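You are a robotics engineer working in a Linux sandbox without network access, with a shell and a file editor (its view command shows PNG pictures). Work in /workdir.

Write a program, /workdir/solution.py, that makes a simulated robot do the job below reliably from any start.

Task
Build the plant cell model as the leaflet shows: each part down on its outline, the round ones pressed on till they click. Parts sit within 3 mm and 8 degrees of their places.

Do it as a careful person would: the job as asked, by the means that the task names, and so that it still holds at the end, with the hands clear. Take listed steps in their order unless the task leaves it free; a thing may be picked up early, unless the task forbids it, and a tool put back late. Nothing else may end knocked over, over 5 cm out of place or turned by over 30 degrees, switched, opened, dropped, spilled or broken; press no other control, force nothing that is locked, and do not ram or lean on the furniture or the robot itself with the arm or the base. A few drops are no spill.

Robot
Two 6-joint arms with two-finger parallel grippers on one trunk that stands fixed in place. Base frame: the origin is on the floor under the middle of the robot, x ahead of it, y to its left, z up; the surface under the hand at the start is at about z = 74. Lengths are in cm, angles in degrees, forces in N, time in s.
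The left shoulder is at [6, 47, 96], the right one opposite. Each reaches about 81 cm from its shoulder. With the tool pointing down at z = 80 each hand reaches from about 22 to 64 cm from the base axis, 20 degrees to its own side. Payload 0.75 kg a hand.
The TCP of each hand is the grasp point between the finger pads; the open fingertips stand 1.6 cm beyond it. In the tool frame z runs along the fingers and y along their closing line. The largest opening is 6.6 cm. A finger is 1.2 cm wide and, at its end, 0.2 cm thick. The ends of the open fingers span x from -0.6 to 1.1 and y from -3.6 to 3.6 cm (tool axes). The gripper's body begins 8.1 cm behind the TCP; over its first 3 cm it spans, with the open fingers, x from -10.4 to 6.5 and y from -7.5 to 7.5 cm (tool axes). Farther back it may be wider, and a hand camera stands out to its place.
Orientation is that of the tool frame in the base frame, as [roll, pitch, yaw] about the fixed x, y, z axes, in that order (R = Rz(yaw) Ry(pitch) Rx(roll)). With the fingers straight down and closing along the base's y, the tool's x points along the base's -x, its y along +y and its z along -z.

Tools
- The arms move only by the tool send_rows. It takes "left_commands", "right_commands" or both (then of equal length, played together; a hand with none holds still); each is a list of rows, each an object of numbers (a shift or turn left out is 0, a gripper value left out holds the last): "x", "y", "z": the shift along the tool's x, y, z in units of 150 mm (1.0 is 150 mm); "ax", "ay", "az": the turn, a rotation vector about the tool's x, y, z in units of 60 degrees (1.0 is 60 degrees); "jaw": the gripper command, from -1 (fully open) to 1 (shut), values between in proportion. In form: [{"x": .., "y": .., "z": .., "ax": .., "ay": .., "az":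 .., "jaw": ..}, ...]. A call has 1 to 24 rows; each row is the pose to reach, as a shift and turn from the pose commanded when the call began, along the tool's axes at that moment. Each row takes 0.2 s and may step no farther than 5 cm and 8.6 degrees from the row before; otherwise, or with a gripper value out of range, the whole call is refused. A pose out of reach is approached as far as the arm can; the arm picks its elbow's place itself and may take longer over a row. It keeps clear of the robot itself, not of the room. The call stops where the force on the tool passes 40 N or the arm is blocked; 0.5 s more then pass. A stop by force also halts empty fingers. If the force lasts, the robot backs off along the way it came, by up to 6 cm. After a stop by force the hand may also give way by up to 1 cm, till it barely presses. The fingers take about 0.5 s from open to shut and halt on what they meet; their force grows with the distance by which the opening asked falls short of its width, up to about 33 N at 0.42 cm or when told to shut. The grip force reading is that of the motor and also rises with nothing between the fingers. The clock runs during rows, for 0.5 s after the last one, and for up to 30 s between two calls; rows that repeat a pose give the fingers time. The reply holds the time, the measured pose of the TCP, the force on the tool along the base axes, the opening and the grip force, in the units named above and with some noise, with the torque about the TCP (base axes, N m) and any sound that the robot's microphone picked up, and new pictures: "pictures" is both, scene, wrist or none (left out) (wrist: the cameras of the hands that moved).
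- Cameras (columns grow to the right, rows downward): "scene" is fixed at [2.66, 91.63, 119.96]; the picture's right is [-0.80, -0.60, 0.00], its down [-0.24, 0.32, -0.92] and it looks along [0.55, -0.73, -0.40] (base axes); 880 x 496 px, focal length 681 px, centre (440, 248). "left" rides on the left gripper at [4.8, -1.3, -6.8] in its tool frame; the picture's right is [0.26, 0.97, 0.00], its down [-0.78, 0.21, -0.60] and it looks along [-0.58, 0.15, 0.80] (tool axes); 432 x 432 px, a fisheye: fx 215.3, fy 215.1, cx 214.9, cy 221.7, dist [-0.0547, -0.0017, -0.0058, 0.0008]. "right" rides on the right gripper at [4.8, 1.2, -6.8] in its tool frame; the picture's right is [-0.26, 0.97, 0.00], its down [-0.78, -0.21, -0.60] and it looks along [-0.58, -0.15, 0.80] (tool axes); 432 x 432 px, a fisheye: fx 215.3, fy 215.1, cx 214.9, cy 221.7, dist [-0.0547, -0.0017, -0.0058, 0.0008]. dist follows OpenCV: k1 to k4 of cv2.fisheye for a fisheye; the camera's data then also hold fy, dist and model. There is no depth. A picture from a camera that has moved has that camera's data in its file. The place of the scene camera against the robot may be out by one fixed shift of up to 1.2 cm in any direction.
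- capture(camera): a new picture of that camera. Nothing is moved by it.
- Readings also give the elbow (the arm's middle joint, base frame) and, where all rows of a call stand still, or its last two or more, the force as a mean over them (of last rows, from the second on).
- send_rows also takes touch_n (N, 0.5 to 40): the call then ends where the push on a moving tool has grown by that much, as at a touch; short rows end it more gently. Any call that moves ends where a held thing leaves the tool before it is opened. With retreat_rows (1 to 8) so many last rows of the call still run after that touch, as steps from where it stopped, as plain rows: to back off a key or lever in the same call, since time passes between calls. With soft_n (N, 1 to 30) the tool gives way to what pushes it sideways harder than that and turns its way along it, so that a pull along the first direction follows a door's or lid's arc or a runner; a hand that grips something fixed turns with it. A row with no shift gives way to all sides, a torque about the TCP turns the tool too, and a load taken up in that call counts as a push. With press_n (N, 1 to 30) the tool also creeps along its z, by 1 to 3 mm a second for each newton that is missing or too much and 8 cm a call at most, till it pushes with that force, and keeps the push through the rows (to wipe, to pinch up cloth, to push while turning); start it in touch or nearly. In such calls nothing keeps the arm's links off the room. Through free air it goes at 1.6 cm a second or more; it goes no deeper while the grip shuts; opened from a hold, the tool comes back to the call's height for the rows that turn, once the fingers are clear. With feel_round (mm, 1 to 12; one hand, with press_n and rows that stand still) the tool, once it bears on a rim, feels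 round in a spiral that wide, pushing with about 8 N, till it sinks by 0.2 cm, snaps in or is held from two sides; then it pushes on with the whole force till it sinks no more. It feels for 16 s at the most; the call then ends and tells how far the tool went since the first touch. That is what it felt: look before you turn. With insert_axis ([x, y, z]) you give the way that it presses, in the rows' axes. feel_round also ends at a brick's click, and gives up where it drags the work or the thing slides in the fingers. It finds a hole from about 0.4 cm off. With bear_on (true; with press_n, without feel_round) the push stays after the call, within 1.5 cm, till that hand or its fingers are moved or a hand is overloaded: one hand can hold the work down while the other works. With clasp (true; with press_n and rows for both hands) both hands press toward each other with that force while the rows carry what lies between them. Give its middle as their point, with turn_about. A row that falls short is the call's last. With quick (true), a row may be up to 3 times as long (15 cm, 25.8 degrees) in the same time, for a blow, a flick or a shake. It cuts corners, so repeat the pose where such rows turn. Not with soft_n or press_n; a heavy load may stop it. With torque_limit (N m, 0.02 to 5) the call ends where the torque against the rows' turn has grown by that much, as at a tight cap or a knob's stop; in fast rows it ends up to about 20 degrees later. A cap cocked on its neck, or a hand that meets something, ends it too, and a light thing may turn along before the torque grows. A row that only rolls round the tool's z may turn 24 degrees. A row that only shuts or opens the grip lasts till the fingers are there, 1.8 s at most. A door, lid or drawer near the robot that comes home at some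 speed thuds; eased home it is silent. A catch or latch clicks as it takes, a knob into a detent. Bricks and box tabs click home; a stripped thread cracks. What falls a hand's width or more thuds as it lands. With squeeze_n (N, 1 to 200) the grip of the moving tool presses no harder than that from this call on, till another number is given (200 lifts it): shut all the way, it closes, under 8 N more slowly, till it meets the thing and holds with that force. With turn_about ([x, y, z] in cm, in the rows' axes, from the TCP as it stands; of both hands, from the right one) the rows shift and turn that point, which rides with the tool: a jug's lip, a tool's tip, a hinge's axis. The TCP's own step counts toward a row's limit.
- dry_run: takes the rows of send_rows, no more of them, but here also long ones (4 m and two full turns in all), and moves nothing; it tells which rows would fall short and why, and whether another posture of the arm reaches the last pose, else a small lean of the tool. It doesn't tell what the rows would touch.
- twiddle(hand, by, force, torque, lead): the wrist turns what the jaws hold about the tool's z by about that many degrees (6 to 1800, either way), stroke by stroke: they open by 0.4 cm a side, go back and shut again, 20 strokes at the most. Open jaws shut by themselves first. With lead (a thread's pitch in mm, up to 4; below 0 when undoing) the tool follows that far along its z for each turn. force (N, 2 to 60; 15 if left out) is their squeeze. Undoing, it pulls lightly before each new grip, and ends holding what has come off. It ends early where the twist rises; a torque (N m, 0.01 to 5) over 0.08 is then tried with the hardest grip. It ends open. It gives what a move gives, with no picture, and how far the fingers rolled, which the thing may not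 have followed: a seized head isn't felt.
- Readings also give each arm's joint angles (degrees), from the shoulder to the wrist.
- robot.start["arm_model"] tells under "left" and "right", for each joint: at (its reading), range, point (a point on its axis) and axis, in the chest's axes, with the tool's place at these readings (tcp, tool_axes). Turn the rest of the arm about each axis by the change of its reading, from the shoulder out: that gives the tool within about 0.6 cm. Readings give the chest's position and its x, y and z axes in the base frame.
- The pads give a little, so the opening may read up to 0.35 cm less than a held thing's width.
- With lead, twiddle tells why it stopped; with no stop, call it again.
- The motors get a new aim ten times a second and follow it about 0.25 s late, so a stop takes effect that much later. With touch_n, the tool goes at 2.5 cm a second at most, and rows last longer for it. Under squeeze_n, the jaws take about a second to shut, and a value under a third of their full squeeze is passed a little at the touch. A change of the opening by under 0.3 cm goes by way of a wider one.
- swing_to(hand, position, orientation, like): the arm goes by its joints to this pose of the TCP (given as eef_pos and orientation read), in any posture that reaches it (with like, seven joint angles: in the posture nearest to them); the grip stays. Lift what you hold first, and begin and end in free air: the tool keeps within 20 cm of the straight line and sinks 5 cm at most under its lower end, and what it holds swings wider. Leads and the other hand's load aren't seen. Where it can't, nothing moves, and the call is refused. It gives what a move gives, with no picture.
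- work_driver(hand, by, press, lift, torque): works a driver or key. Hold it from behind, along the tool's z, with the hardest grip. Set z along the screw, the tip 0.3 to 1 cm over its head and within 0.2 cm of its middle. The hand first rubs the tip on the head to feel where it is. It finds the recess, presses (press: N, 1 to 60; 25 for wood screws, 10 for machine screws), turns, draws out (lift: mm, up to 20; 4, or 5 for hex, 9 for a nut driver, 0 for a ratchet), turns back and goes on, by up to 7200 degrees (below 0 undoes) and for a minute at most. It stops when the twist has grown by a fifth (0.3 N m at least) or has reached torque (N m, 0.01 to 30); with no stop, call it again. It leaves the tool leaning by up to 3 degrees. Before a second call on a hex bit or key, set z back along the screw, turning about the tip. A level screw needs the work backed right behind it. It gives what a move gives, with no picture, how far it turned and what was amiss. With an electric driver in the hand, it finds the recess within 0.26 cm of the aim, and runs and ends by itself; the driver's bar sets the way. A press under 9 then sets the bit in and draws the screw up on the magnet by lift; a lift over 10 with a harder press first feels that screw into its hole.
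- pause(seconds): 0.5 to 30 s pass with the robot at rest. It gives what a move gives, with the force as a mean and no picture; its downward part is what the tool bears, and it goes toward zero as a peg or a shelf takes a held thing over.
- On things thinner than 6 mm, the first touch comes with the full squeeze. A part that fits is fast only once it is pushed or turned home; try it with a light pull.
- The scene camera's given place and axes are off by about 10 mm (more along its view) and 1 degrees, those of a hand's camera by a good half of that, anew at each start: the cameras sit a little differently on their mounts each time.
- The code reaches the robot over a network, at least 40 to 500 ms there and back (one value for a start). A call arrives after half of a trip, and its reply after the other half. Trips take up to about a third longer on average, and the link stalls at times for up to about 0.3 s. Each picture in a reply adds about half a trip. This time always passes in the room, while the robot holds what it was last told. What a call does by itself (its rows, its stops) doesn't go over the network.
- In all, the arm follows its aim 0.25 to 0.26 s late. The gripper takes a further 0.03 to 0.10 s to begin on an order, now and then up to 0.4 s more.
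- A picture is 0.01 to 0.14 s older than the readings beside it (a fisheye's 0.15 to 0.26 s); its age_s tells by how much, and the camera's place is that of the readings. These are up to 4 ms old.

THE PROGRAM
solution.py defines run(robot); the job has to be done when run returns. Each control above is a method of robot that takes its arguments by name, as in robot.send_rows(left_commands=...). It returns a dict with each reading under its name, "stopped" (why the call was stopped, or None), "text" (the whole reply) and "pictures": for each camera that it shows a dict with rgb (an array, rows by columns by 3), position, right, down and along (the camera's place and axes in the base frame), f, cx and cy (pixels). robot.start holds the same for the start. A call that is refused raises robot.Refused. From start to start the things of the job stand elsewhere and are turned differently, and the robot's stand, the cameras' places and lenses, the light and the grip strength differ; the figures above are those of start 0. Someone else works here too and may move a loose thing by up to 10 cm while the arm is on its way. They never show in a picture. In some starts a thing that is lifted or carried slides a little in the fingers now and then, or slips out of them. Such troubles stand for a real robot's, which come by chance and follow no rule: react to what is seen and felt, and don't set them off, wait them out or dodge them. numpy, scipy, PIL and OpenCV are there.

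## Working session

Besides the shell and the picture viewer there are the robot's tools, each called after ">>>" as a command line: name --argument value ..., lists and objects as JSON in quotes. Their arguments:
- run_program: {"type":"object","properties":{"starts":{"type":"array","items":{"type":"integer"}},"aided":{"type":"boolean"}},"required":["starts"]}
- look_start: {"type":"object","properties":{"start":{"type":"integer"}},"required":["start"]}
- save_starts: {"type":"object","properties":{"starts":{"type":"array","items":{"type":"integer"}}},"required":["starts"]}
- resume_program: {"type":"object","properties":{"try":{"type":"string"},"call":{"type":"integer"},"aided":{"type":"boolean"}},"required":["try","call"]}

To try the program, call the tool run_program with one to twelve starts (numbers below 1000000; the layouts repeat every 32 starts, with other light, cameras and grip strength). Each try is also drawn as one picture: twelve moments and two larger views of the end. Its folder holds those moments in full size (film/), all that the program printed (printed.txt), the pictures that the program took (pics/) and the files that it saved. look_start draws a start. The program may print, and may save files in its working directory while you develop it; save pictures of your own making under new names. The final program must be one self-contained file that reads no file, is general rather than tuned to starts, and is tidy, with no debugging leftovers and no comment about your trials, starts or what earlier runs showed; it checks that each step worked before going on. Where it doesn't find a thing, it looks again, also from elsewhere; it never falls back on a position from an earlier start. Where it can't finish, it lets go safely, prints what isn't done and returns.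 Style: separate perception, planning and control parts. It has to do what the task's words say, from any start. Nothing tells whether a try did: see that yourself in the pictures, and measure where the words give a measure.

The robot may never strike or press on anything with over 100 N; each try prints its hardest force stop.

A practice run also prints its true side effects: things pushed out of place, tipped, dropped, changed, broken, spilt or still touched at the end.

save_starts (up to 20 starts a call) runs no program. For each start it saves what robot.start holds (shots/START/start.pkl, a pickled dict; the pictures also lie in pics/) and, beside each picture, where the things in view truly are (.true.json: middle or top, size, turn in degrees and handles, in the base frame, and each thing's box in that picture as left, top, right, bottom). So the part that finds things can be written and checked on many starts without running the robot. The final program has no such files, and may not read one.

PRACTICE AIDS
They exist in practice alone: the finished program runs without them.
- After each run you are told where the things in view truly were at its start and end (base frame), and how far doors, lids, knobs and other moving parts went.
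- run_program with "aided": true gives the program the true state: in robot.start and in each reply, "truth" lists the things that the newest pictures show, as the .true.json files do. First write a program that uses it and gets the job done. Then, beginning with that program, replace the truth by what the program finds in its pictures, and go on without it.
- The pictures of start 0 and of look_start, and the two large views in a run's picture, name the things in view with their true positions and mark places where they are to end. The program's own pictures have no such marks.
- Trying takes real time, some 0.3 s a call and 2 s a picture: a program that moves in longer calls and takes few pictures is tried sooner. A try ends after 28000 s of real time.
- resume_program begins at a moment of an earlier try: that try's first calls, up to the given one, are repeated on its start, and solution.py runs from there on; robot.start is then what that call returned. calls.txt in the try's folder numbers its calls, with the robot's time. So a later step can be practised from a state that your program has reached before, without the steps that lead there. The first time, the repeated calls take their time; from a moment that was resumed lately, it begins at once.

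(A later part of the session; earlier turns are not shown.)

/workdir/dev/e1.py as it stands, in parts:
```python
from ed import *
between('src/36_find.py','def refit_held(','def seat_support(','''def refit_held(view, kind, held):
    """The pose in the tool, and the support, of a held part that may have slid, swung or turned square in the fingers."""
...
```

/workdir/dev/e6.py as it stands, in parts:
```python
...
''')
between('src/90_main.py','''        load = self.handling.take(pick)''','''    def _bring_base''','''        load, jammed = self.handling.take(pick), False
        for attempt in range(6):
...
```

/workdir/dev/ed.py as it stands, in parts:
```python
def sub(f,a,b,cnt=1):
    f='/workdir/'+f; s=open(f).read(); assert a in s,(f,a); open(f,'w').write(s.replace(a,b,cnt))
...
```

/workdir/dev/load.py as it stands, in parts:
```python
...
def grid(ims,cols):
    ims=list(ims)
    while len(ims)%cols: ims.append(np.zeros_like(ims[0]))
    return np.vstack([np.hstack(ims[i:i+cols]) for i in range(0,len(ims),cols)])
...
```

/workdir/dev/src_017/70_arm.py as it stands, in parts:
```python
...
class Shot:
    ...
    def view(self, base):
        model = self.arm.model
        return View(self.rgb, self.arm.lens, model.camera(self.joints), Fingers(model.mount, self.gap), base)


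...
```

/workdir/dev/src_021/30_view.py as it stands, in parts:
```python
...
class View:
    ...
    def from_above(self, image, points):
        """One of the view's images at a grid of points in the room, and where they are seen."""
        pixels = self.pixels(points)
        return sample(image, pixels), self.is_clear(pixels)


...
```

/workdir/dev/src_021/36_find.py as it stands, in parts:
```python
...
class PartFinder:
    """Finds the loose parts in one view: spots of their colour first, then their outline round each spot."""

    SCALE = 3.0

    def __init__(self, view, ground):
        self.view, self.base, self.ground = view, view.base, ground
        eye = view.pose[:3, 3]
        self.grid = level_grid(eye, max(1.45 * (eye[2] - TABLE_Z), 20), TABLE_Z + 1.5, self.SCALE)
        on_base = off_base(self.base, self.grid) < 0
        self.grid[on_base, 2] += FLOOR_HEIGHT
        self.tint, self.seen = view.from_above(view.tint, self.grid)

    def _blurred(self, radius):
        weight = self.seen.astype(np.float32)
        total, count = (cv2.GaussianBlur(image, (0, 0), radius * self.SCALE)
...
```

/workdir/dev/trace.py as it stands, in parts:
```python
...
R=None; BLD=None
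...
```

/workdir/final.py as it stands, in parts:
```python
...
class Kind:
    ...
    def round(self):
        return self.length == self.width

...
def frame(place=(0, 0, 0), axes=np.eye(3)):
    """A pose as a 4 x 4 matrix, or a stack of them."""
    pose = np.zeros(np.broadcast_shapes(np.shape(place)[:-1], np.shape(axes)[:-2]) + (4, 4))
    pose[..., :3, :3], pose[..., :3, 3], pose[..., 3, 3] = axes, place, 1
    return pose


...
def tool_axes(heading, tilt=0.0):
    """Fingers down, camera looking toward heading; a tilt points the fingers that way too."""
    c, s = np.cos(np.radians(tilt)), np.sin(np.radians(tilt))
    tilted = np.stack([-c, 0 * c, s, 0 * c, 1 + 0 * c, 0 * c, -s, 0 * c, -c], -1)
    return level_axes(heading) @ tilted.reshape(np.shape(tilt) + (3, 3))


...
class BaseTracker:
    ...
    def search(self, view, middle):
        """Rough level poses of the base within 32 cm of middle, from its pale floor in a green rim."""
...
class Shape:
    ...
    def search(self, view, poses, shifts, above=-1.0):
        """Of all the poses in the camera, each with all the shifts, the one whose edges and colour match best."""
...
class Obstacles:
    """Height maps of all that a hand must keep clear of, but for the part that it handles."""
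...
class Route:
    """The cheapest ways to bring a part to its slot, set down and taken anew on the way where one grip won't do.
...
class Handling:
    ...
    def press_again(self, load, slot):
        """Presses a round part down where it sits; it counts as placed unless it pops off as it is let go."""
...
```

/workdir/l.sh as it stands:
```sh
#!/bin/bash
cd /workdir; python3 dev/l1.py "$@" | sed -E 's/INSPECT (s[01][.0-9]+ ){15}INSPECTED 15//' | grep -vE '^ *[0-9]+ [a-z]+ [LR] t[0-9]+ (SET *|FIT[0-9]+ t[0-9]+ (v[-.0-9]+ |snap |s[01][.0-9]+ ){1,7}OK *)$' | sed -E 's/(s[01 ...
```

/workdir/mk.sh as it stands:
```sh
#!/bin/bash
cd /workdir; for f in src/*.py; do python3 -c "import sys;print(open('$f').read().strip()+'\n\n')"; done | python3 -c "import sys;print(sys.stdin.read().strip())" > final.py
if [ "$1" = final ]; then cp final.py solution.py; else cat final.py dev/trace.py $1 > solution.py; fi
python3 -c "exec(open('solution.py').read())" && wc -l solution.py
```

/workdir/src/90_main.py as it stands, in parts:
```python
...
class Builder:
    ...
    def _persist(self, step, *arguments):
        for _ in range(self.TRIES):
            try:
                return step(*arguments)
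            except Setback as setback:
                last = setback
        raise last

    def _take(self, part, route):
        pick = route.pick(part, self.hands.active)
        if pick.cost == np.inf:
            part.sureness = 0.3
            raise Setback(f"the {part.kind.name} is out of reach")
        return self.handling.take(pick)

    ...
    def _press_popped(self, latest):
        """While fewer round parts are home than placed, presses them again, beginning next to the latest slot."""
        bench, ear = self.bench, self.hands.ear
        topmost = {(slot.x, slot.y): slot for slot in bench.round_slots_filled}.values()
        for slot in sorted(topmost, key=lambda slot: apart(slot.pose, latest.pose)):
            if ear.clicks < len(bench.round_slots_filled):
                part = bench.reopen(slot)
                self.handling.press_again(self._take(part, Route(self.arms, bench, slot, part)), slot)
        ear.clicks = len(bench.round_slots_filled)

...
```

```bash
cd /workdir && python3 - <<'EOF'
import pickle,re,numpy as np,itertools
exec(open('final.py').read())
o=pickle.load(open('runs/023_start113/guard.pkl','rb'))
Ts=[];hit=[];ys=[]
for x,y,h,t,zs,txt in o:
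    m=re.search(r'\(row (\d+): ([^;]*)',txt)
    if m and 'body' not in m[2]: continue
    k=int(m[1])-1 if m else 24
    T=frame(np.c_[np.full(24,x),np.full(24,y),zs],tool_axes(h,t))
    n=min(k+1,24); Ts+=list(T[:n]); hit+=list(np.arange(n)==k); ys+=[y]*n
Ts=np.array(Ts);hit=np.array(hit);ys=np.array(ys)
sel=ys>-40
res=[]
for name,corners in (('old',np.vstack([Obstacles.BODY, [[0, 5, -3], [0, -5, -3]]])),):
  x, z = (Ts[..., axis, :3] @ corners.T + Ts[..., axis, 3:] for axis in (0, 2))
  for X,Z,Rr in itertools.product(np.arange(10,22,.5),np.arange(76,90,.5),(0,1,2,3,4,5,6)):
    c=np.hypot(np.maximum(x-X,0),np.maximum(z-Z,0)).min(-1)-Rr
    res.append(((np.maximum(c[sel&hit],0)**2).sum()*3+(np.minimum(c[sel&~hit],0)**2).sum(),X,Z,Rr,c[sel&hit].max(),c[sel&~hit].min()))
for r in sorted(res)[:6]: print(np.round(r,2))
for X,Z,Rr in ((14,77,5),(14,83,5),(14,83.5,5),(14.5,83,5)):
    c=np.hypot(np.maximum(x-X,0),np.maximum(z-Z,0)).min(-1)-Rr
    print(X,Z,Rr,np.percentile(c[sel&hit],[0,25,50,75,90,100]).round(1),np.percentile(c[sel&~hit],[0,1,5]).round(1),'other',np.percentile(c[~sel&hit],[0,25,50,75,90,100]).round(1))
EOF
```

```text
[ 0.  18.5 89.   0.   0.   0. ]
[ 0.  18.5 89.5  0.   0.   0. ]
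[ 0. 19. 89.  0.  0.  0.]
[ 0.  19.  89.5  0.   0.   0. ]
[ 0.  19.5 89.   0.   0.   0. ]
[ 0.  19.5 89.5  0.   0.   0. ]
14 77 5 [1.1 5.3 5.4 5.5 5.7 6.8] [1.2 2.  3.5] other [-2.3  5.3  6.8 12.  16.8 17. ]
14 83 5 [-4.9 -0.7 -0.5 -0.2  0.2  1. ] [-4.4 -3.3 -0.7] other [-4.2 -0.5  1.   6.2 10.8 11. ]
14 83.5 5 [-5.  -1.2 -1.  -0.6 -0.2  0.7] [-4.9 -3.5 -1.2] other [-4.8 -1.   0.5  5.7 10.3 10.5]
14.5 83 5 [-4.9 -0.7 -0.5 -0.5 -0.1  0.8] [-4.4 -3.7 -0.9] other [-4.4 -0.5  1.   6.  10.8 11. ]
```

```bash
cd /workdir && cat > /tmp/gf.py <<'EOF'
import pickle,re,numpy as np,itertools
from scipy.optimize import least_squares
exec(open('final.py').read())
o=pickle.load(open('runs/023_start113/guard.pkl','rb'))
Ts=[];hit=[];ys=[]
for x,y,h,t,zs,txt in o:
    m=re.search(r'\(row (\d+): ([^;]*)',txt)
    if m and 'body' not in m[2]: continue
    k=int(m[1])-1 if m else 24
    T=frame(np.c_[np.full(24,x),np.full(24,y),zs],tool_axes(h,t))
    n=min(k+1,24); Ts+=list(T[:n]); hit+=list(np.arange(n)==k); ys+=[y]*n
Ts=np.array(Ts);hit=np.array(hit);ys=np.array(ys)
sel=ys>-40
def clr(p):
    X,Z,r,a,b,c,d,e=p
    corners=np.array([[e,a,b],[e,-a,b],[c,0,d]])
    x, z = (Ts[..., axis, :3] @ corners.T + Ts[..., axis, 3:] for axis in (0, 2))
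    return np.hypot(np.maximum(x-X,0),np.maximum(z-Z,0)).min(-1)-r
def f(p):
    c=clr(p); return np.r_[np.maximum(c[sel&hit]+.1,0),np.minimum(c[sel&~hit]-.1,0)]
rng=np.random.default_rng(0);R=[]
for i in range(60):
    p=np.array([14,80,6,3,-3,4,-6,0])+rng.normal(size=8)*2
    p[2]=abs(p[2])+2
    s=least_squares(f,p,bounds=([5,70,2,-9,-15,-15,-20,-5],[25,90,14,9,5,15,5,5])); R.append((s.cost,*s.x))
for r in sorted(R)[:8]: print(np.round(r,2))
p=sorted(R)[0][1:]; c=clr(p)
print(np.percentile(c[sel&hit],[0,25,50,75,90,100]).round(1),np.percentile(c[sel&~hit],[0,1,5]).round(1),'other',np.percentile(c[~sel&hit],[0,25,50,75,90,100]).round(1),c[~sel&~hit].min())
EOF
python3 /tmp/gf.py
```

```text
Traceback (most recent call last):
  File "/tmp/gf.py", line 25, in <module>
    s=least_squares(f,p,bounds=([5,70,2,-9,-15,-15,-20,-5],[25,90,14,9,5,15,5,5])); R.append((s.cost,*s.x))
ValueError: Initial guess is outside of provided bounds
```

```bash
cd /workdir && sed -i 's/    s=least_squares(f,p,/    p=np.clip(p,[5.1,71,2.1,-8,-14,-14,-19,-4],[24,89,13,8,4,14,4,4]); s=least_squares(f,p,/' /tmp/gf.py && python3 /tmp/gf.py
```

```text
[ 1.83 19.11 84.    2.    3.51 -5.    0.09 -0.83  0.13]
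[  3.95  14.29  81.23   6.59   3.6   -2.7    5.3  -11.24   0.  ]
[  3.95  14.29  81.23   6.59   3.6   -2.7    5.3  -11.24   0.  ]
[  3.95  14.29  81.23   6.59   3.6   -2.7    5.3  -11.24   0.  ]
[  3.95  14.29  81.23   6.59   3.6   -2.7    5.3  -11.24   0.  ]
[  3.95  14.29  81.23   6.59   3.6   -2.7    5.3  -11.24   0.  ]
[  3.95  14.29  81.23   6.59   3.6   -2.7    5.3  -11.24   0.  ]
[  3.95  14.29  81.23   6.59   3.6   -2.7    5.3  -11.24   0.  ]
[-0.8 -0.7 -0.7 -0.2  0.1  0.7] [-0.2 -0.   0.1] other [-2.  -0.7  1.3  5.7 10.8 10.8] -2.0000000000000004
```

```bash
cd /workdir/dev && python3 - <<'EOF'
from ed import *
sub('36_find.py','''    SCALE = 3.0

    def __init__(self, view, ground):''','''    SCALE = 3.0
    BEAM_EDGE = 19.0

    def __init__(self, view, ground):''')
sub('36_find.py','''        self.tint, self.seen = view.from_above(view.tint, self.grid)

    def _blurred''','''        self.tint, self.seen = view.from_above(view.tint, self.grid)
        self.seen &= self.grid[..., 0] > self.BEAM_EDGE

    def _blurred''')
sub('90_main.py','''                self.handling.press_again(self._take(part, Route(self.arms, bench, slot, part)), slot)
''','''                load = self._persist(self._take, part, Route(self.arms, bench, slot, part))
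                self.handling.press_again(load, slot)
''')
EOF
cd ..; cat dev/ed.py; grep -n "def from_above" -A8 src/30_view.py; ./mk.sh; python3 dev/lint.py
```

```text
def sub(f,a,b,cnt=1):
    f='/workdir/'+f; s=open(f).read(); assert a in s,(f,a); open(f,'w').write(s.replace(a,b,cnt))
def between(f,a,b,new):
    f='/workdir/'+f; s=open(f).read(); i=s.index(a); j=len(s) if b is None else s.index(b,i); open(f,'w').write(s[:i]+new+s[j:])
143:    def from_above(self, image, points):
144-        """One of the view's images at a grid of points in the room, and where they are seen."""
145-        pixels = self.pixels(points)
146-        return sample(image, pixels), self.is_clear(pixels)
147-
148-
149-def level_grid(middle, half, height, scale):
150-    """Points of a level square, scale to the cm: columns run along x, rows along y."""
151-    steps = np.arange(-round(half * scale), round(half * scale) + 1) / scale
2525 solution.py
lines 2438 over120: []
no docstring: []
['# The kit, as the leaflet shows it', '# Geometry', '# Perception: pictures', '# Perception: the cell base', '# Perception: the parts', '# Perception: the table', '# Perception: what is known of the table', "# The arms' geometry and its calibration", '# Planning', '# Control: one arm', '# Control: looking round', '# Control: handling the parts', '# The job']Traceback (most recent call last):
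  File "<stdin>", line 2, in <module>
  File "/workdir/dev/ed.py", line 2, in sub
    f='/workdir/'+f; s=open(f).read(); assert a in s,(f,a); open(f,'w').write(s.replace(a,b,cnt))
                       ~~~~^^^
FileNotFoundError: [Errno 2] No such file or directory: '/workdir/36_find.py'
```

```bash
cd /workdir/dev && python3 - <<'EOF'
from ed import *
sub('src/36_find.py','''    SCALE = 3.0

    def __init__(self, view, ground):''','''    SCALE = 3.0
    BEAM_EDGE = 19.0

    def __init__(self, view, ground):''')
sub('src/36_find.py','''        self.tint, self.seen = view.from_above(view.tint, self.grid)

    def _blurred''','''        self.tint, self.seen = view.from_above(view.tint, self.grid)
        self.seen &= self.grid[..., 0] > self.BEAM_EDGE

    def _blurred''')
sub('src/90_main.py','''                self.handling.press_again(self._take(part, Route(self.arms, bench, slot, part)), slot)
''','''                load = self._persist(self._take, part, Route(self.arms, bench, slot, part))
                self.handling.press_again(load, slot)
''')
EOF
cd ..; ./mk.sh; python3 dev/lint.py | head -2; rm -f runs/021_*/rec.pkl; df -h /workdir | tail -1
```

```text
2528 solution.py
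lines 2441 over120: []
no docstring: []
/dev/vda        252G  3.1G   79G   4% /
```

>>> run_program --starts '[116,117,129,130,131,132,134,135,136,137,138,139]' --aided false

```text
start 116: the program ran to its end; ended at 997 s after 496 calls; force stops 0; side effects: none; picture: runs/024_start116/film.png
truly, at the start (base frame, cm): cell base middle [52.7, 4.1, 75.3], turned -96.0 degrees; blue vacuole middle [56.1, -27.9, 75.9], turned 158.0 degrees; green chloroplast middle [34.6, -27.3, 74.9], turned 178.0 degrees; green chloroplast middle [32.1, -3.5, 74.9], turned 136.0 degrees; green chloroplast middle [55.2, -18.4, 75.5], turned -124.0 degrees; orange mitochondrion middle [33.5, 18.0, 74.9], turned -31.0 degrees; orange mitochondrion middle [42.9, -26.3, 75.5], turned -80.0 degrees; orange mitochondrion middle [61.5, 34.8, 75.5], turned -91.0 degrees; pink golgi body middle [48.7, -18.0, 75.5], turned 13.0 degrees; teal reticulum middle [23.0, 28.8, 74.9], turned -160.0 degrees; yellow reticulum middle [75.2, 31.0, 74.9], turned -30.0 degrees; purple nucleus middle [59.6, 26.5, 76.0], turned -45.0 degrees; red vesicle middle [28.8, 37.5, 74.9], turned 31.0 degrees; red vesicle middle [63.3, -39.9, 74.9], turned 63.0 degrees; white starch grain middle [31.1, -18.1, 75.0], turned 38.0 degrees; black nucleolus middle [54.3, 33.5, 75.4], turned 58.0 degrees
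truly, at the end (base frame, cm): cell base middle [37.6, 4.7, 75.3], turned -95.0 degrees; blue vacuole middle [37.4, 1.5, 77.3], turned -95.0 degrees; green chloroplast middle [45.4, 8.1, 76.9], turned -87.0 degrees; green chloroplast middle [36.5, -6.6, 76.9], turned -5.0 degrees; green chloroplast middle [43.4, -3.7, 76.9], turned -110.0 degrees; orange mitochondrion middle [45.6, 13.9, 76.9], turned -66.0 degrees; orange mitochondrion middle [30.1, -1.9, 76.9], turned -107.0 degrees; orange mitochondrion middle [43.7, 2.3, 76.9], turned -75.0 degrees; pink golgi body middle [30.9, 4.5, 76.9], turned 95.0 degrees; teal reticulum middle [34.8, 13.7, 76.9], turned 77.0 degrees; yellow reticulum middle [30.5, 11.9, 76.9], turned 85.0 degrees; purple nucleus middle [40.1, 13.1, 77.5], turned -19.0 degrees; red vesicle middle [33.7, 8.4, 76.9], turned -11.0 degrees; red vesicle middle [31.1, -5.8, 76.9], turned 104.0 degrees; white starch grain middle [41.5, 7.9, 77.0], turned -43.0 degrees; black nucleolus middle [40.1, 13.1, 79.1], turned -81.0 degrees

start 117: the program ran to its end; ended at 901 s after 535 calls; force stops 0; side effects: none; picture: runs/024_start117/film.png
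truly, at the start (base frame, cm): cell base middle [52.0, -6.1, 75.3], turned -91.0 degrees; blue vacuole middle [52.5, -40.5, 75.9], turned -108.0 degrees; green chloroplast middle [31.4, -26.8, 74.9], turned 45.0 degrees; green chloroplast middle [36.5, 6.1, 74.9], turned 49.0 degrees; green chloroplast middle [56.1, -27.7, 75.5], turned -180.0 degrees; orange mitochondrion middle [41.6, 29.4, 75.5], turned 39.0 degrees; orange mitochondrion middle [49.6, -31.8, 75.5], turned 94.0 degrees; orange mitochondrion middle [30.4, 25.7, 74.9], turned 100.0 degrees; pink golgi body middle [35.2, -39.2, 74.9], turned -82.0 degrees; teal reticulum middle [37.5, 38.9, 74.9], turned 165.0 degrees; yellow reticulum middle [60.1, 18.3, 75.5], turned 169.0 degrees; purple nucleus middle [33.4, 13.2, 75.4], turned -7.0 degrees; red vesicle middle [51.8, 16.2, 75.5], turned 78.0 degrees; red vesicle middle [30.8, -6.3, 74.9], turned 167.0 degrees; white starch grain middle [35.7, -16.2, 75.0], turned -57.0 degrees; black nucleolus middle [35.4, 1.1, 74.8], turned 163.0 degrees
truly, at the end (base frame, cm): cell base middle [37.2, -6.6, 75.3], turned -92.0 degrees; blue vacuole middle [37.1, -9.8, 77.3], turned -91.0 degrees; green chloroplast middle [44.9, -2.6, 76.9], turned -84.0 degrees; green chloroplast middle [37.0, -17.9, 76.9], turned -2.0 degrees; green chloroplast middle [43.7, -14.6, 76.9], turned -106.0 degrees; orange mitochondrion middle [30.3, -13.7, 76.9], turned -103.0 degrees; orange mitochondrion middle [43.6, -8.6, 76.9], turned -71.0 degrees; orange mitochondrion middle [44.7, 3.1, 76.9], turned 118.0 degrees; pink golgi body middle [30.6, -7.2, 76.9], turned -81.0 degrees; teal reticulum middle [33.9, 2.2, 76.9], turned 80.0 degrees; yellow reticulum middle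 [29.8, 0.1, 76.9], turned 88.0 degrees; purple nucleus middle [39.3, 1.9, 77.5], turned -175.0 degrees; red vesicle middle [33.1, -3.1, 76.9], turned 46.0 degrees; red vesicle middle [31.5, -17.5, 76.9], turned 120.0 degrees; white starch grain middle [40.9, -3.1, 77.0], turned 106.0 degrees; black nucleolus middle [39.3, 1.9, 79.1], turned -168.0 degrees

start 129: the program ran to its end; ended at 837 s after 494 calls; force stops 0; side effects: none; picture: runs/024_start129/film.png
truly, at the start (base frame, cm): cell base middle [51.0, 3.0, 75.3], turned -90.0 degrees; blue vacuole middle [60.9, -30.6, 75.9], turned 81.0 degrees; green chloroplast middle [34.5, -29.2, 74.9], turned -179.0 degrees; green chloroplast middle [56.6, 23.6, 75.5], turned 9.0 degrees; green chloroplast middle [36.0, -18.5, 74.9], turned 33.0 degrees; orange mitochondrion middle [31.2, -4.8, 74.9], turned 148.0 degrees; orange mitochondrion middle [41.1, -40.5, 74.9], turned 1.0 degrees; orange mitochondrion middle [49.9, 44.5, 74.9], turned 155.0 degrees; pink golgi body middle [47.6, -21.2, 75.5], turned 19.0 degrees; teal reticulum middle [27.2, 31.5, 74.9], turned -89.0 degrees; yellow reticulum middle [66.6, 47.8, 74.9], turned 64.0 degrees; purple nucleus middle [72.4, 32.4, 75.4], turned 89.0 degrees; red vesicle middle [36.9, 18.0, 74.9], turned -103.0 degrees; red vesicle middle [54.1, -33.0, 75.5], turned -137.0 degrees; white starch grain middle [64.3, -14.1, 75.0], turned -156.0 degrees; black nucleolus middle [56.9, 34.4, 75.4], turned 162.0 degrees
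truly, at the end (base frame, cm): cell base middle [36.9, 3.4, 75.3], turned -89.0 degrees; blue vacuole middle [36.9, 0.2, 77.3], turned 92.0 degrees; green chloroplast middle [37.1, -7.9, 76.9], turned -179.0 degrees; green chloroplast middle [44.3, 7.7, 76.9], turned -81.0 degrees; green chloroplast middle [43.6, -4.3, 76.9], turned 76.0 degrees; orange mitochondrion middle [43.3, 1.7, 76.9], turned 111.0 degrees; orange mitochondrion middle [30.2, -3.9, 76.9], turned 80.0 degrees; orange mitochondrion middle [43.9, 13.5, 76.9], turned -59.0 degrees; pink golgi body middle [30.3, 2.5, 76.9], turned 102.0 degrees; teal reticulum middle [33.1, 12.1, 76.9], turned -97.0 degrees; yellow reticulum middle [29.1, 9.8, 76.9], turned 91.0 degrees; purple nucleus middle [38.5, 12.0, 77.5], turned 155.0 degrees; red vesicle middle [32.6, 6.7, 76.9], turned 90.0 degrees; red vesicle middle [31.6, -7.7, 76.9], turned -105.0 degrees; white starch grain middle [40.4, 7.0, 77.0], turned -140.0 degrees; black nucleolus middle [38.5, 12.0, 79.1], turned -8.0 degrees

start 130: the program ran to its end; ended at 1108 s after 569 calls; force stops 0; side effects: none; picture: runs/024_start130/film.png
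truly, at the start (base frame, cm): cell base middle [47.6, 2.6, 75.3], turned -176.0 degrees; blue vacuole middle [55.4, -31.5, 75.9], turned -9.0 degrees; green chloroplast middle [38.9, -40.1, 74.9], turned -137.0 degrees; green chloroplast middle [35.2, 21.7, 74.9], turned 142.0 degrees; green chloroplast middle [35.1, -13.9, 74.9], turned 156.0 degrees; orange mitochondrion middle [56.6, 43.9, 74.9], turned 6.0 degrees; orange mitochondrion middle [47.8, -42.7, 74.9], turned -64.0 degrees; orange mitochondrion middle [68.4, 37.4, 74.9], turned -102.0 degrees; pink golgi body middle [47.6, -13.2, 74.9], turned 17.0 degrees; teal reticulum middle [52.4, 36.4, 75.5], turned 57.0 degrees; yellow reticulum middle [37.1, 40.0, 74.9], turned -130.0 degrees; purple nucleus middle [55.3, 26.4, 76.0], turned -105.0 degrees; red vesicle middle [54.4, 18.5, 74.9], turned 18.0 degrees; red vesicle middle [33.9, -20.0, 74.9], turned -175.0 degrees; white starch grain middle [37.0, -34.4, 75.0], turned 109.0 degrees; black nucleolus middle [43.7, 35.0, 75.4], turned -88.0 degrees
truly, at the end (base frame, cm): cell base middle [40.2, 4.4, 75.3], turned -177.0 degrees; blue vacuole middle [55.4, -31.5, 75.9], turned -9.0 degrees; green chloroplast middle [38.9, -40.1, 74.9], turned -137.0 degrees; green chloroplast middle [35.2, 21.7, 74.9], turned 142.0 degrees; green chloroplast middle [35.1, -13.9, 74.9], turned 156.0 degrees; orange mitochondrion middle [41.8, 19.9, 74.8], turned -74.0 degrees; orange mitochondrion middle [50.6, -2.2, 76.9], turned 33.0 degrees; orange mitochondrion middle [38.7, -2.1, 76.9], turned -156.0 degrees; pink golgi body middle [39.0, 10.9, 76.9], turned 14.0 degrees; teal reticulum middle [48.8, 8.4, 76.9], turned 175.0 degrees; yellow reticulum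 middle [46.4, 12.4, 76.9], turned -177.0 degrees; purple nucleus middle [55.3, 26.4, 76.0], turned -105.0 degrees; red vesicle middle [43.3, 8.8, 76.9], turned 112.0 degrees; red vesicle middle [28.9, 9.3, 76.9], turned 113.0 degrees; white starch grain middle [44.0, 1.0, 77.0], turned -160.0 degrees; black nucleolus middle [43.7, 35.0, 75.4], turned -88.0 degrees
Stopped, because the mitochondrion is out of reach.
Not in place: mitochondrion, chloroplast, chloroplast, chloroplast, nucleus, nucleolus, vacuole

start 131: the program ran to its end; ended at 1023 s after 501 calls; force stops 0; side effects: none; picture: runs/024_start131/film.png
truly, at the start (base frame, cm): cell base middle [42.5, 0.4, 75.3], turned -10.0 degrees; blue vacuole middle [51.9, -30.2, 75.9], turned -67.0 degrees; green chloroplast middle [44.1, -43.6, 74.9], turned -156.0 degrees; green chloroplast middle [41.2, 37.5, 75.5], turned -87.0 degrees; green chloroplast middle [58.0, -18.5, 75.5], turned -32.0 degrees; orange mitochondrion middle [63.8, 17.2, 74.9], turned -104.0 degrees; orange mitochondrion middle [42.3, -30.8, 75.5], turned 121.0 degrees; orange mitochondrion middle [34.4, 25.8, 74.9], turned 136.0 degrees; pink golgi body middle [65.1, -39.8, 74.9], turned 86.0 degrees; teal reticulum middle [45.2, 25.9, 75.5], turned -26.0 degrees; yellow reticulum middle [68.9, 31.8, 74.9], turned -77.0 degrees; purple nucleus middle [69.1, 41.9, 75.4], turned -18.0 degrees; red vesicle middle [52.5, 30.3, 75.5], turned -33.0 degrees; red vesicle middle [64.0, -12.4, 74.9], turned -62.0 degrees; white starch grain middle [36.6, -18.2, 75.0], turned 74.0 degrees; black nucleolus middle [55.8, 25.0, 75.4], turned -34.0 degrees
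truly, at the end (base frame, cm): cell base middle [40.0, 0.8, 75.3], turned -13.0 degrees; blue vacuole middle [43.2, 0.3, 77.3], turned 167.0 degrees; green chloroplast middle [49.1, 5.5, 76.9], turned 152.0 degrees; green chloroplast middle [37.6, 9.1, 76.9], turned -5.0 degrees; green chloroplast middle [51.0, -1.7, 76.9], turned 77.0 degrees; orange mitochondrion middle [43.2, 6.7, 76.9], turned 7.0 degrees; orange mitochondrion middle [45.5, -7.4, 76.9], turned 155.0 degrees; orange mitochondrion middle [31.9, 10.1, 76.9], turned 17.0 degrees; pink golgi body middle [39.3, -5.8, 76.9], turned 176.0 degrees; teal reticulum middle [30.6, -0.7, 76.9], turned -21.0 degrees; yellow reticulum middle [31.9, -5.2, 76.9], turned -13.0 degrees; purple nucleus middle [32.0, 4.5, 77.5], turned -73.0 degrees; red vesicle middle [35.7, -2.5, 76.9], turned -62.0 degrees; red vesicle middle [49.5, -7.0, 76.9], turned -60.0 degrees; white starch grain middle [37.3, 5.1, 77.0], turned 2.0 degrees; black nucleolus middle [32.0, 4.5, 79.1], turned 138.0 degrees

start 132: the program ran to its end; ended at 787 s after 452 calls; force stops 0; side effects: none; picture: runs/024_start132/film.png
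truly, at the start (base frame, cm): cell base middle [51.0, -7.0, 75.3], turned -90.0 degrees; blue vacuole middle [61.0, -39.8, 75.9], turned -88.0 degrees; green chloroplast middle [31.4, -37.8, 74.9], turned -11.0 degrees; green chloroplast middle [51.9, 25.9, 75.5], turned 119.0 degrees; green chloroplast middle [35.0, -18.5, 74.9], turned -126.0 degrees; orange mitochondrion middle [33.6, 18.8, 74.9], turned -99.0 degrees; orange mitochondrion middle [29.5, -30.6, 74.9], turned -99.0 degrees; orange mitochondrion middle [44.6, 14.6, 75.5], turned 132.0 degrees; pink golgi body middle [40.7, -50.7, 74.9], turned 15.0 degrees; teal reticulum middle [43.3, 27.1, 75.5], turned -88.0 degrees; yellow reticulum middle [29.9, 11.5, 74.9], turned 53.0 degrees; purple nucleus middle [60.4, 24.7, 76.0], turned 126.0 degrees; red vesicle middle [48.2, 31.6, 75.5], turned -170.0 degrees; red vesicle middle [65.5, -22.0, 74.9], turned 92.0 degrees; white starch grain middle [52.4, -27.6, 75.6], turned -48.0 degrees; black nucleolus middle [47.1, 24.2, 75.4], turned 152.0 degrees
truly, at the end (base frame, cm): cell base middle [37.1, -7.4, 75.3], turned -91.0 degrees; blue vacuole middle [37.2, -10.6, 77.3], turned 89.0 degrees; green chloroplast middle [36.9, -18.7, 76.9], turned -1.0 degrees; green chloroplast middle [44.7, -3.4, 76.9], turned 97.0 degrees; green chloroplast middle [43.6, -15.3, 76.9], turned -106.0 degrees; orange mitochondrion middle [43.5, -9.3, 76.9], turned -71.0 degrees; orange mitochondrion middle [30.2, -14.5, 76.9], turned -103.0 degrees; orange mitochondrion middle [44.5, 2.5, 76.9], turned 119.0 degrees; pink golgi body middle [30.5, -8.1, 76.9], turned 99.0 degrees; teal reticulum middle [33.6, 1.4, 76.9], turned -99.0 degrees; yellow reticulum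 middle [29.5, -0.7, 76.9], turned -91.0 degrees; purple nucleus middle [39.0, 1.2, 77.5], turned 110.0 degrees; red vesicle middle [32.9, -4.0, 76.9], turned 100.0 degrees; red vesicle middle [31.4, -18.3, 76.9], turned -135.0 degrees; white starch grain middle [40.7, -3.9, 77.0], turned -111.0 degrees; black nucleolus middle [39.0, 1.2, 79.1], turned 136.0 degrees

start 134: the program ran to its end; ended at 1318 s after 641 calls; force stops 0; side effects: none; picture: runs/024_start134/film.png
truly, at the start (base frame, cm): cell base middle [51.8, -18.3, 75.3], turned 87.0 degrees; blue vacuole middle [57.0, -51.5, 75.9], turned -5.0 degrees; green chloroplast middle [35.6, -33.4, 74.9], turned -153.0 degrees; green chloroplast middle [28.1, 12.3, 74.9], turned 47.0 degrees; green chloroplast middle [59.5, -42.0, 75.5], turned 5.0 degrees; orange mitochondrion middle [37.4, 26.7, 74.9], turned 57.0 degrees; orange mitochondrion middle [36.6, -23.4, 74.9], turned -77.0 degrees; orange mitochondrion middle [32.6, -8.2, 74.9], turned -56.0 degrees; pink golgi body middle [24.6, -37.4, 74.9], turned 88.0 degrees; teal reticulum middle [62.1, 15.2, 75.5], turned -80.0 degrees; yellow reticulum middle [34.7, 4.7, 74.9], turned -160.0 degrees; purple nucleus middle [68.7, 10.6, 75.4], turned -161.0 degrees; red vesicle middle [46.1, 31.4, 74.9], turned -112.0 degrees; white starch grain middle [44.3, -47.8, 75.6], turned 106.0 degrees; black nucleolus middle [56.4, 8.4, 75.4], turned -30.0 degrees; parts board middle [52.0, 12.5, 74.5], turned -90.0 degrees
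truly, at the end (base frame, cm): cell base middle [36.7, -18.5, 75.3], turned 87.0 degrees; blue vacuole middle [57.0, -51.5, 75.9], turned -5.0 degrees; green chloroplast middle [43.8, -41.9, 75.5], turned -150.0 degrees; green chloroplast middle [28.1, 12.3, 74.9], turned 47.0 degrees; green chloroplast middle [59.5, -42.0, 75.5], turned 5.0 degrees; orange mitochondrion middle [30.5, -16.4, 76.9], turned 107.0 degrees; orange mitochondrion middle [29.1, -28.1, 76.9], turned -63.0 degrees; teal reticulum middle [40.0, -27.5, 76.9], turned -101.0 degrees; purple nucleus middle [68.7, 10.6, 75.4], turned -161.0 degrees; red vesicle middle [42.8, -7.8, 76.9], turned 172.0 degrees; white starch grain middle [33.0, -21.9, 77.0], turned -104.0 degrees; black nucleolus middle [56.4, 8.4, 75.4], turned -30.0 degrees; parts board middle [52.0, -46.5, 74.5], turned -90.0 degrees; orange t-shirt middle [57.7, 36.5, 77.7]; parts board middle [52.0, 12.5, 74.5], turned -90.0 degrees
Stopped, because the mitochondrion is out of reach.
Not in place: mitochondrion, chloroplast, chloroplast, chloroplast, nucleus, nucleolus, vacuole

start 135: the program ran to its end; ended at 836 s after 518 calls; force stops 0; side effects: none; picture: runs/024_start135/film.png
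truly, at the start (base frame, cm): cell base middle [51.4, 1.8, 75.3], turned -90.0 degrees; blue vacuole middle [60.3, -29.7, 75.9], turned 82.0 degrees; green chloroplast middle [32.3, 4.0, 74.9], turned 114.0 degrees; green chloroplast middle [59.1, 34.4, 75.5], turned 156.0 degrees; green chloroplast middle [31.0, -34.7, 74.9], turned -61.0 degrees; orange mitochondrion middle [49.2, 40.8, 75.5], turned -27.0 degrees; orange mitochondrion middle [40.9, -39.5, 74.9], turned 62.0 degrees; orange mitochondrion middle [25.0, 25.4, 74.9], turned 31.0 degrees; pink golgi body middle [31.5, -10.6, 74.9], turned 90.0 degrees; teal reticulum middle [42.8, 51.1, 74.9], turned -98.0 degrees; yellow reticulum middle [38.6, 43.5, 74.9], turned 86.0 degrees; purple nucleus middle [59.5, 28.5, 76.0], turned -90.0 degrees; red vesicle middle [37.3, 10.0, 74.9], turned -65.0 degrees; red vesicle middle [55.5, -16.7, 75.5], turned 97.0 degrees; white starch grain middle [68.6, -38.7, 75.0], turned -50.0 degrees; black nucleolus middle [45.5, 26.3, 75.4], turned -42.0 degrees
truly, at the end (base frame, cm): cell base middle [37.7, 2.4, 75.3], turned -90.0 degrees; blue vacuole middle [37.8, -0.8, 77.3], turned 90.0 degrees; green chloroplast middle [37.8, -8.9, 76.9], turned 0.0 degrees; green chloroplast middle [45.2, 6.6, 76.9], turned 98.0 degrees; green chloroplast middle [44.4, -5.4, 76.9], turned -105.0 degrees; orange mitochondrion middle [44.9, 12.4, 76.9], turned -60.0 degrees; orange mitochondrion middle [31.0, -4.8, 76.9], turned 79.0 degrees; orange mitochondrion middle [44.2, 0.6, 76.9], turned 110.0 degrees; pink golgi body middle [31.2, 1.6, 76.9], turned 101.0 degrees; teal reticulum middle [34.1, 11.2, 76.9], turned 82.0 degrees; yellow reticulum middle [30.0, 9.0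, 76.9], turned -89.0 degrees; purple nucleus middle [39.5, 11.0, 77.5], turned -18.0 degrees; red vesicle middle [33.5, 5.8, 76.9], turned -146.0 degrees; red vesicle middle [32.3, -8.6, 76.9], turned -107.0 degrees; white starch grain middle [41.3, 6.0, 77.0], turned -19.0 degrees; black nucleolus middle [39.5, 11.0, 79.1], turned 49.0 degrees

start 136: the program ran to its end; ended at 976 s after 472 calls; force stops 0; side effects: none; picture: runs/024_start136/film.png
truly, at the start (base frame, cm): cell base middle [48.2, -0.7, 75.3], turned -171.0 degrees; blue vacuole middle [59.2, -25.5, 75.9], turned -38.0 degrees; green chloroplast middle [43.2, -43.3, 74.9], turned 75.0 degrees; green chloroplast middle [48.9, 32.8, 75.5], turned 151.0 degrees; green chloroplast middle [43.4, -25.4, 75.5], turned -44.0 degrees; orange mitochondrion middle [60.0, 39.0, 75.5], turned -121.0 degrees; orange mitochondrion middle [29.6, -26.7, 74.9], turned -8.0 degrees; orange mitochondrion middle [48.7, 19.7, 74.9], turned -162.0 degrees; pink golgi body middle [31.5, -36.4, 74.9], turned -40.0 degrees; teal reticulum middle [69.8, 42.8, 74.9], turned -72.0 degrees; yellow reticulum middle [30.1, 16.2, 74.9], turned 15.0 degrees; purple nucleus middle [68.4, 29.7, 75.4], turned -40.0 degrees; red vesicle middle [23.7, 25.4, 74.9], turned 92.0 degrees; red vesicle middle [38.5, -19.7, 74.9], turned 156.0 degrees; white starch grain middle [50.6, -25.3, 75.6], turned 27.0 degrees; black nucleolus middle [61.5, 24.4, 75.4], turned -45.0 degrees
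truly, at the end (base frame, cm): cell base middle [40.4, -0.4, 75.3], turned -171.0 degrees; blue vacuole middle [37.3, -0.8, 77.3], turned 9.0 degrees; green chloroplast middle [33.7, -8.1, 76.9], turned -6.0 degrees; green chloroplast middle [29.3, -2.1, 76.9], turned 99.0 degrees; green chloroplast middle [45.7, -7.3, 76.9], turned -163.0 degrees; orange mitochondrion middle [51.4, -6.1, 76.9], turned -141.0 degrees; orange mitochondrion middle [39.6, -7.0, 76.9], turned 28.0 degrees; orange mitochondrion middle [32.3, 5.2, 76.9], turned -3.0 degrees; pink golgi body middle [38.6, 5.9, 76.9], turned -162.0 degrees; teal reticulum middle [48.6, 4.4, 76.9], turned 0.0 degrees; yellow reticulum middle [45.8, 8.2, 76.9], turned 9.0 degrees; purple nucleus middle [49.2, -0.9, 77.5], turned -76.0 degrees; red vesicle middle [43.2, 4.2, 76.9], turned -41.0 degrees; red vesicle middle [28.7, 3.3, 76.9], turned -120.0 degrees; white starch grain middle [44.5, -3.5, 77.0], turned 50.0 degrees; black nucleolus middle [49.2, -0.9, 79.1], turned -2.0 degrees

start 137: the program ran to its end; ended at 956 s after 503 calls; force stops 0; side effects: none; picture: runs/024_start137/film.png
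truly, at the start (base frame, cm): cell base middle [48.4, 4.3, 75.3], turned -157.0 degrees; blue vacuole middle [59.0, -29.7, 75.9], turned -8.0 degrees; green chloroplast middle [42.4, -18.2, 75.5], turned -6.0 degrees; green chloroplast middle [48.5, 24.1, 75.5], turned -14.0 degrees; green chloroplast middle [49.7, -42.7, 74.9], turned 148.0 degrees; orange mitochondrion middle [46.9, 37.8, 75.5], turned -103.0 degrees; orange mitochondrion middle [33.9, -42.2, 74.9], turned -52.0 degrees; orange mitochondrion middle [36.5, 24.4, 74.9], turned 106.0 degrees; pink golgi body middle [47.7, -30.1, 75.5], turned 112.0 degrees; teal reticulum middle [60.4, 39.6, 75.5], turned -71.0 degrees; yellow reticulum middle [30.8, 25.1, 74.9], turned -58.0 degrees; purple nucleus middle [72.0, 33.0, 75.4], turned 17.0 degrees; red vesicle middle [73.7, 27.2, 74.9], turned -161.0 degrees; red vesicle middle [32.3, -24.8, 74.9], turned -66.0 degrees; white starch grain middle [32.7, -15.6, 75.0], turned 157.0 degrees; black nucleolus middle [53.6, 39.9, 75.4], turned 129.0 degrees
truly, at the end (base frame, cm): cell base middle [40.8, 4.4, 75.3], turned -157.0 degrees; blue vacuole middle [37.8, 3.2, 77.3], turned 23.0 degrees; green chloroplast middle [47.6, -0.8, 76.9], turned 30.0 degrees; green chloroplast middle [30.4, 0.0, 76.9], turned -67.0 degrees; green chloroplast middle [36.2, -4.6, 76.9], turned -172.0 degrees; orange mitochondrion middle [31.5, 7.9, 76.9], turned 11.0 degrees; orange mitochondrion middle [41.6, -2.2, 76.9], turned -137.0 degrees; orange mitochondrion middle [52.8, 1.7, 76.9], turned 52.0 degrees; pink golgi body middle [37.5, 10.3, 76.9], turned -147.0 degrees; teal reticulum middle [47.5, 11.2, 76.9], turned -163.0 degrees; yellow reticulum middle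 [43.9, 14.1, 76.9], turned -157.0 degrees; purple nucleus middle [49.4, 6.1, 77.5], turned -3.0 degrees; red vesicle middle [42.3, 9.6, 76.9], turned -107.0 degrees; red vesicle middle [28.5, 5.2, 76.9], turned 31.0 degrees; white starch grain middle [45.5, 2.5, 77.0], turned -120.0 degrees; black nucleolus middle [49.4, 6.1, 79.1], turned 89.0 degrees

start 138: the program ran to its end; ended at 740 s after 457 calls; force stops 0; side effects: none; picture: runs/024_start138/film.png
truly, at the start (base frame, cm): cell base middle [52.7, -6.9, 75.3], turned -94.0 degrees; blue vacuole middle [57.0, -41.5, 75.9], turned -5.0 degrees; green chloroplast middle [60.5, -34.3, 75.5], turned -51.0 degrees; green chloroplast middle [49.6, 17.3, 75.5], turned -113.0 degrees; green chloroplast middle [65.2, -52.1, 74.9], turned 58.0 degrees; orange mitochondrion middle [68.8, 18.3, 74.9], turned -48.0 degrees; orange mitochondrion middle [41.0, -50.2, 74.9], turned 55.0 degrees; orange mitochondrion middle [59.2, 23.5, 75.5], turned -8.0 degrees; pink golgi body middle [57.4, -28.9, 75.5], turned 9.0 degrees; teal reticulum middle [48.5, 26.9, 75.5], turned -173.0 degrees; yellow reticulum middle [74.0, 23.7, 74.9], turned -107.0 degrees; purple nucleus middle [27.5, 16.3, 75.4], turned -117.0 degrees; red vesicle middle [54.8, 24.3, 75.5], turned 160.0 degrees; red vesicle middle [33.6, -43.7, 74.9], turned 110.0 degrees; white starch grain middle [33.1, -31.2, 75.0], turned 41.0 degrees; black nucleolus middle [35.5, -14.4, 74.8], turned -26.0 degrees
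truly, at the end (base frame, cm): cell base middle [37.2, -7.2, 75.3], turned -94.0 degrees; blue vacuole middle [37.0, -10.4, 77.3], turned 87.0 degrees; green chloroplast middle [36.5, -18.5, 76.9], turned 176.0 degrees; green chloroplast middle [45.0, -3.5, 76.9], turned -86.0 degrees; green chloroplast middle [43.3, -15.4, 76.9], turned 72.0 degrees; orange mitochondrion middle [43.5, -9.4, 76.9], turned -73.0 degrees; orange mitochondrion middle [30.0, -14.0, 76.9], turned 74.0 degrees; orange mitochondrion middle [45.1, 2.3, 76.9], turned -64.0 degrees; pink golgi body middle [30.6, -7.6, 76.9], turned 97.0 degrees; teal reticulum middle [34.2, 1.8, 76.9], turned 78.0 degrees; yellow reticulum middle [30.0, -0.1, 76.9], turned 86.0 degrees; purple nucleus middle [39.6, 1.2, 77.5], turned -105.0 degrees; red vesicle middle [33.3, -3.6, 76.9], turned 141.0 degrees; red vesicle middle [31.0, -17.8, 76.9], turned 155.0 degrees; white starch grain middle [41.1, -3.9, 77.0], turned -53.0 degrees; black nucleolus middle [39.6, 1.2, 79.1], turned 173.0 degrees

start 139: the program ran to its end; ended at 910 s after 515 calls; force stops 0; side effects: none; picture: runs/024_start139/film.png
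truly, at the start (base frame, cm): cell base middle [39.7, -1.0, 75.3], turned -90.0 degrees; blue vacuole middle [57.0, -36.5, 75.9], turned -5.0 degrees; green chloroplast middle [55.2, -23.6, 75.5], turned -143.0 degrees; green chloroplast middle [52.1, 19.0, 75.5], turned -157.0 degrees; green chloroplast middle [49.3, -19.6, 74.9], turned -10.0 degrees; orange mitochondrion middle [42.1, 21.1, 75.5], turned -165.0 degrees; orange mitochondrion middle [48.0, -47.8, 74.9], turned 165.0 degrees; orange mitochondrion middle [49.2, 32.1, 75.5], turned 80.0 degrees; pink golgi body middle [24.6, -33.4, 74.9], turned 175.0 degrees; teal reticulum middle [43.4, 33.2, 75.5], turned -70.0 degrees; yellow reticulum middle [42.0, 46.5, 74.9], turned 117.0 degrees; purple nucleus middle [60.6, 34.9, 76.0], turned 92.0 degrees; red vesicle middle [73.9, 28.6, 74.9], turned 62.0 degrees; red vesicle middle [49.2, -26.3, 75.5], turned -90.0 degrees; white starch grain middle [66.8, -31.7, 75.0], turned 108.0 degrees; black nucleolus middle [46.9, 20.6, 75.4], turned -43.0 degrees
truly, at the end (base frame, cm): cell base middle [39.6, -1.0, 75.3], turned -90.0 degrees; blue vacuole middle [39.7, -4.2, 77.3], turned 90.0 degrees; green chloroplast middle [39.6, -12.3, 76.9], turned 180.0 degrees; green chloroplast middle [47.2, 3.2, 76.9], turned 98.0 degrees; green chloroplast middle [46.3, -8.8, 76.9], turned 75.0 degrees; orange mitochondrion middle [46.8, 8.9, 76.9], turned 120.0 degrees; orange mitochondrion middle [32.9, -8.2, 76.9], turned -102.0 degrees; orange mitochondrion middle [46.0, -2.8, 76.9], turned 109.0 degrees; pink golgi body middle [33.1, -1.8, 76.9], turned 99.0 degrees; teal reticulum middle [36.1, 7.7, 76.9], turned -98.0 degrees; yellow reticulum middle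 [32.0, 5.6, 76.9], turned 90.0 degrees; purple nucleus middle [41.5, 7.6, 77.5], turned 46.0 degrees; red vesicle middle [35.5, 2.4, 76.9], turned 162.0 degrees; red vesicle middle [34.1, -12.0, 76.9], turned -147.0 degrees; white starch grain middle [43.3, 2.6, 77.0], turned -147.0 degrees; black nucleolus middle [41.5, 7.6, 79.1], turned 17.0 degrees
```

```bash
cd /workdir && W=330 ./l.sh 024_start130 024_start134 | cut -c1-330 | head -90
```

```text
== 024_start130 NB NB NB NB pull 9.4 right SB(48):the cell base isn't where it was pull 0.0 None 
 251 mitoch L t15 FIT8 t15 v.54 v.54 [inhand 266 -.26,-.00,-.67,-.05,6.24,.26] !267 the held thing left the tool; the SB(269):the mitochondrion slipped out 
 269 mitoch L t55 SB(273):the mitochondrion wasn't seen where it was 
 273 LOOK 
 276 mitoch L t0 SB(283):the fingers didn't get round the mitochondrion 
 283 LOOK 
 287 mitoch L t0 SB(293):the fingers didn't get round the mitochondrion 
 293 LOOK 
 295 mitoch L t0 SB(301):the fingers didn't get round the mitochondrion NB NB NB NB NB pull 0.0 None 
 318 mitoch L t0 SB(325):the fingers didn't get round the mitochondrion 
 325 LOOK 
 327 mitoch L t0 SB(333):the fingers didn't get round the mitochondrion 
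 333 LOOK 
 335 mitoch L t0 SB(341):the fingers didn't get round the mitochondrion 
 341 LOOK 
 351 mitoch L t0 SB(358):the fingers didn't get round the mitochondrion 
 358 LOOK 
 362 mitoch L t0 SB(369):the fingers didn't get round the mitochondrion NB NB NB NB NB pull 0.0 None 
 386 mitoch L t0 SB(394):the fingers didn't get round the mitochondrion 
 394 LOOK 
 398 mitoch L t0 SB(400):the mitochondrion has moved 
 400 mitoch L t0 SB(406):the fingers didn't get round the mitochondrion 
 406 LOOK 
 408 mitoch L t0 SB(414):the fingers didn't get round the mitochondrion 
 414 LOOK 
 416 mitoch L t0 SB(418):the mitochondrion wasn't seen where it was NB NB NB NB NB pull 0.0 None 
 435 mitoch L t0 SB(443):the fingers didn't get round the mitochondrion SB(443):the mitochondrion is out of reach 
 443 LOOK 
 451 mitoch L t0 SB(457):the fingers didn't get round the mitochondrion 
 457 LOOK SB(459):the mitochondrion is out of reach 
 459 LOOK 
 469 mitoch L t0 SET NB NB NB NB NB pull 0.0 None 
 498 mitoch L t0 SB(505):the fingers didn't get round the mitochondrion 
 505 LOOK 
 515 mitoch L t0 SB(521):the fingers didn't get round the mitochondrion 
 521 LOOK SB(529):the mitochondrion is out of reach 
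 529 LOOK 
 541 mitoch L t0 SB(547):the fingers didn't get round the mitochondrion 
 547 LOOK SB(568):the mitochondrion is out of reach 
 569 1108 END placed 8 real 1440 cpu 110 pics 207
== 024_start134 NB NB NB NB NB pull 15.4 right 
  74 chloro R t0 SET pulled 
 298 mitoch R t0 FIT8 t0 [inhand 307 .25,-.01,-.45,-.20,-9.29,.21] SB(307):the cell base or the held part has moved FIT8 t9 v.66 v.66 v.67 v.50 v.50 F s0.25 NOTOK 
 335 mitoch R t0 SB(339):the mitochondrion has moved 
 339 mitoch R t0 SB(341):the mitochondrion has moved 
 341 mitoch R t0 SB(343):the mitochondrion has moved 
 343 mitoch R t0 SB(349):the fingers didn't get round the mitochondrion NB NB NB NB pull 0.0 None 
 366 mitoch R t0 SB(369):the mitochondrion has moved 
 369 mitoch R t0 SB(375):the fingers didn't get round the mitochondrion SB(375):the mitochondrion is out of reach 
 375 LOOK 
 395 mitoch R t0 SB(397):the mitochondrion has moved 
 397 mitoch R t10 SB(399):the mitochondrion has moved NB NB NB NB pull 0.0 None 
 417 mitoch R t0 SB(424):the fingers didn't get round the mitochondrion SB(424):the mitochondrion is out of reach 
 424 LOOK 
 442 mitoch R t0 SB(448):the fingers didn't get round the mitochondrion 
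 448 LOOK 
 468 mitoch R t0 SB(479):the grip on the mitochondrion didn't hold 
 479 mitoch R t0 SB(481):the mitochondrion has moved NB NB NB NB pull 0.0 None 
 498 mitoch R t0 SB(508):the grip on the mitochondrion didn't hold 
 508 mitoch R t0 SB(510):the mitochondrion has moved 
 510 mitoch R t0 SB(512):the mitochondrion wasn't seen where it was 
 512 LOOK SB(538):the mitochondrion is out of reach 
 538 LOOK SB(562):the mitochondrion is out of reach NB NB NB NB pull 0.0 None 
 579 mitoch R t0 SB(581):the mitochondrion has moved 
 581 mitoch R t0 SB(583):the mitochondrion has moved 
 583 mitoch R t0 SB(589):the fingers didn't get round the mitochondrion 
 589 LOOK SB(617):the mitochondrion is out of reach 
 617 LOOK 
 641 1318 END placed 8 real 1669 cpu 112 pics 234
```

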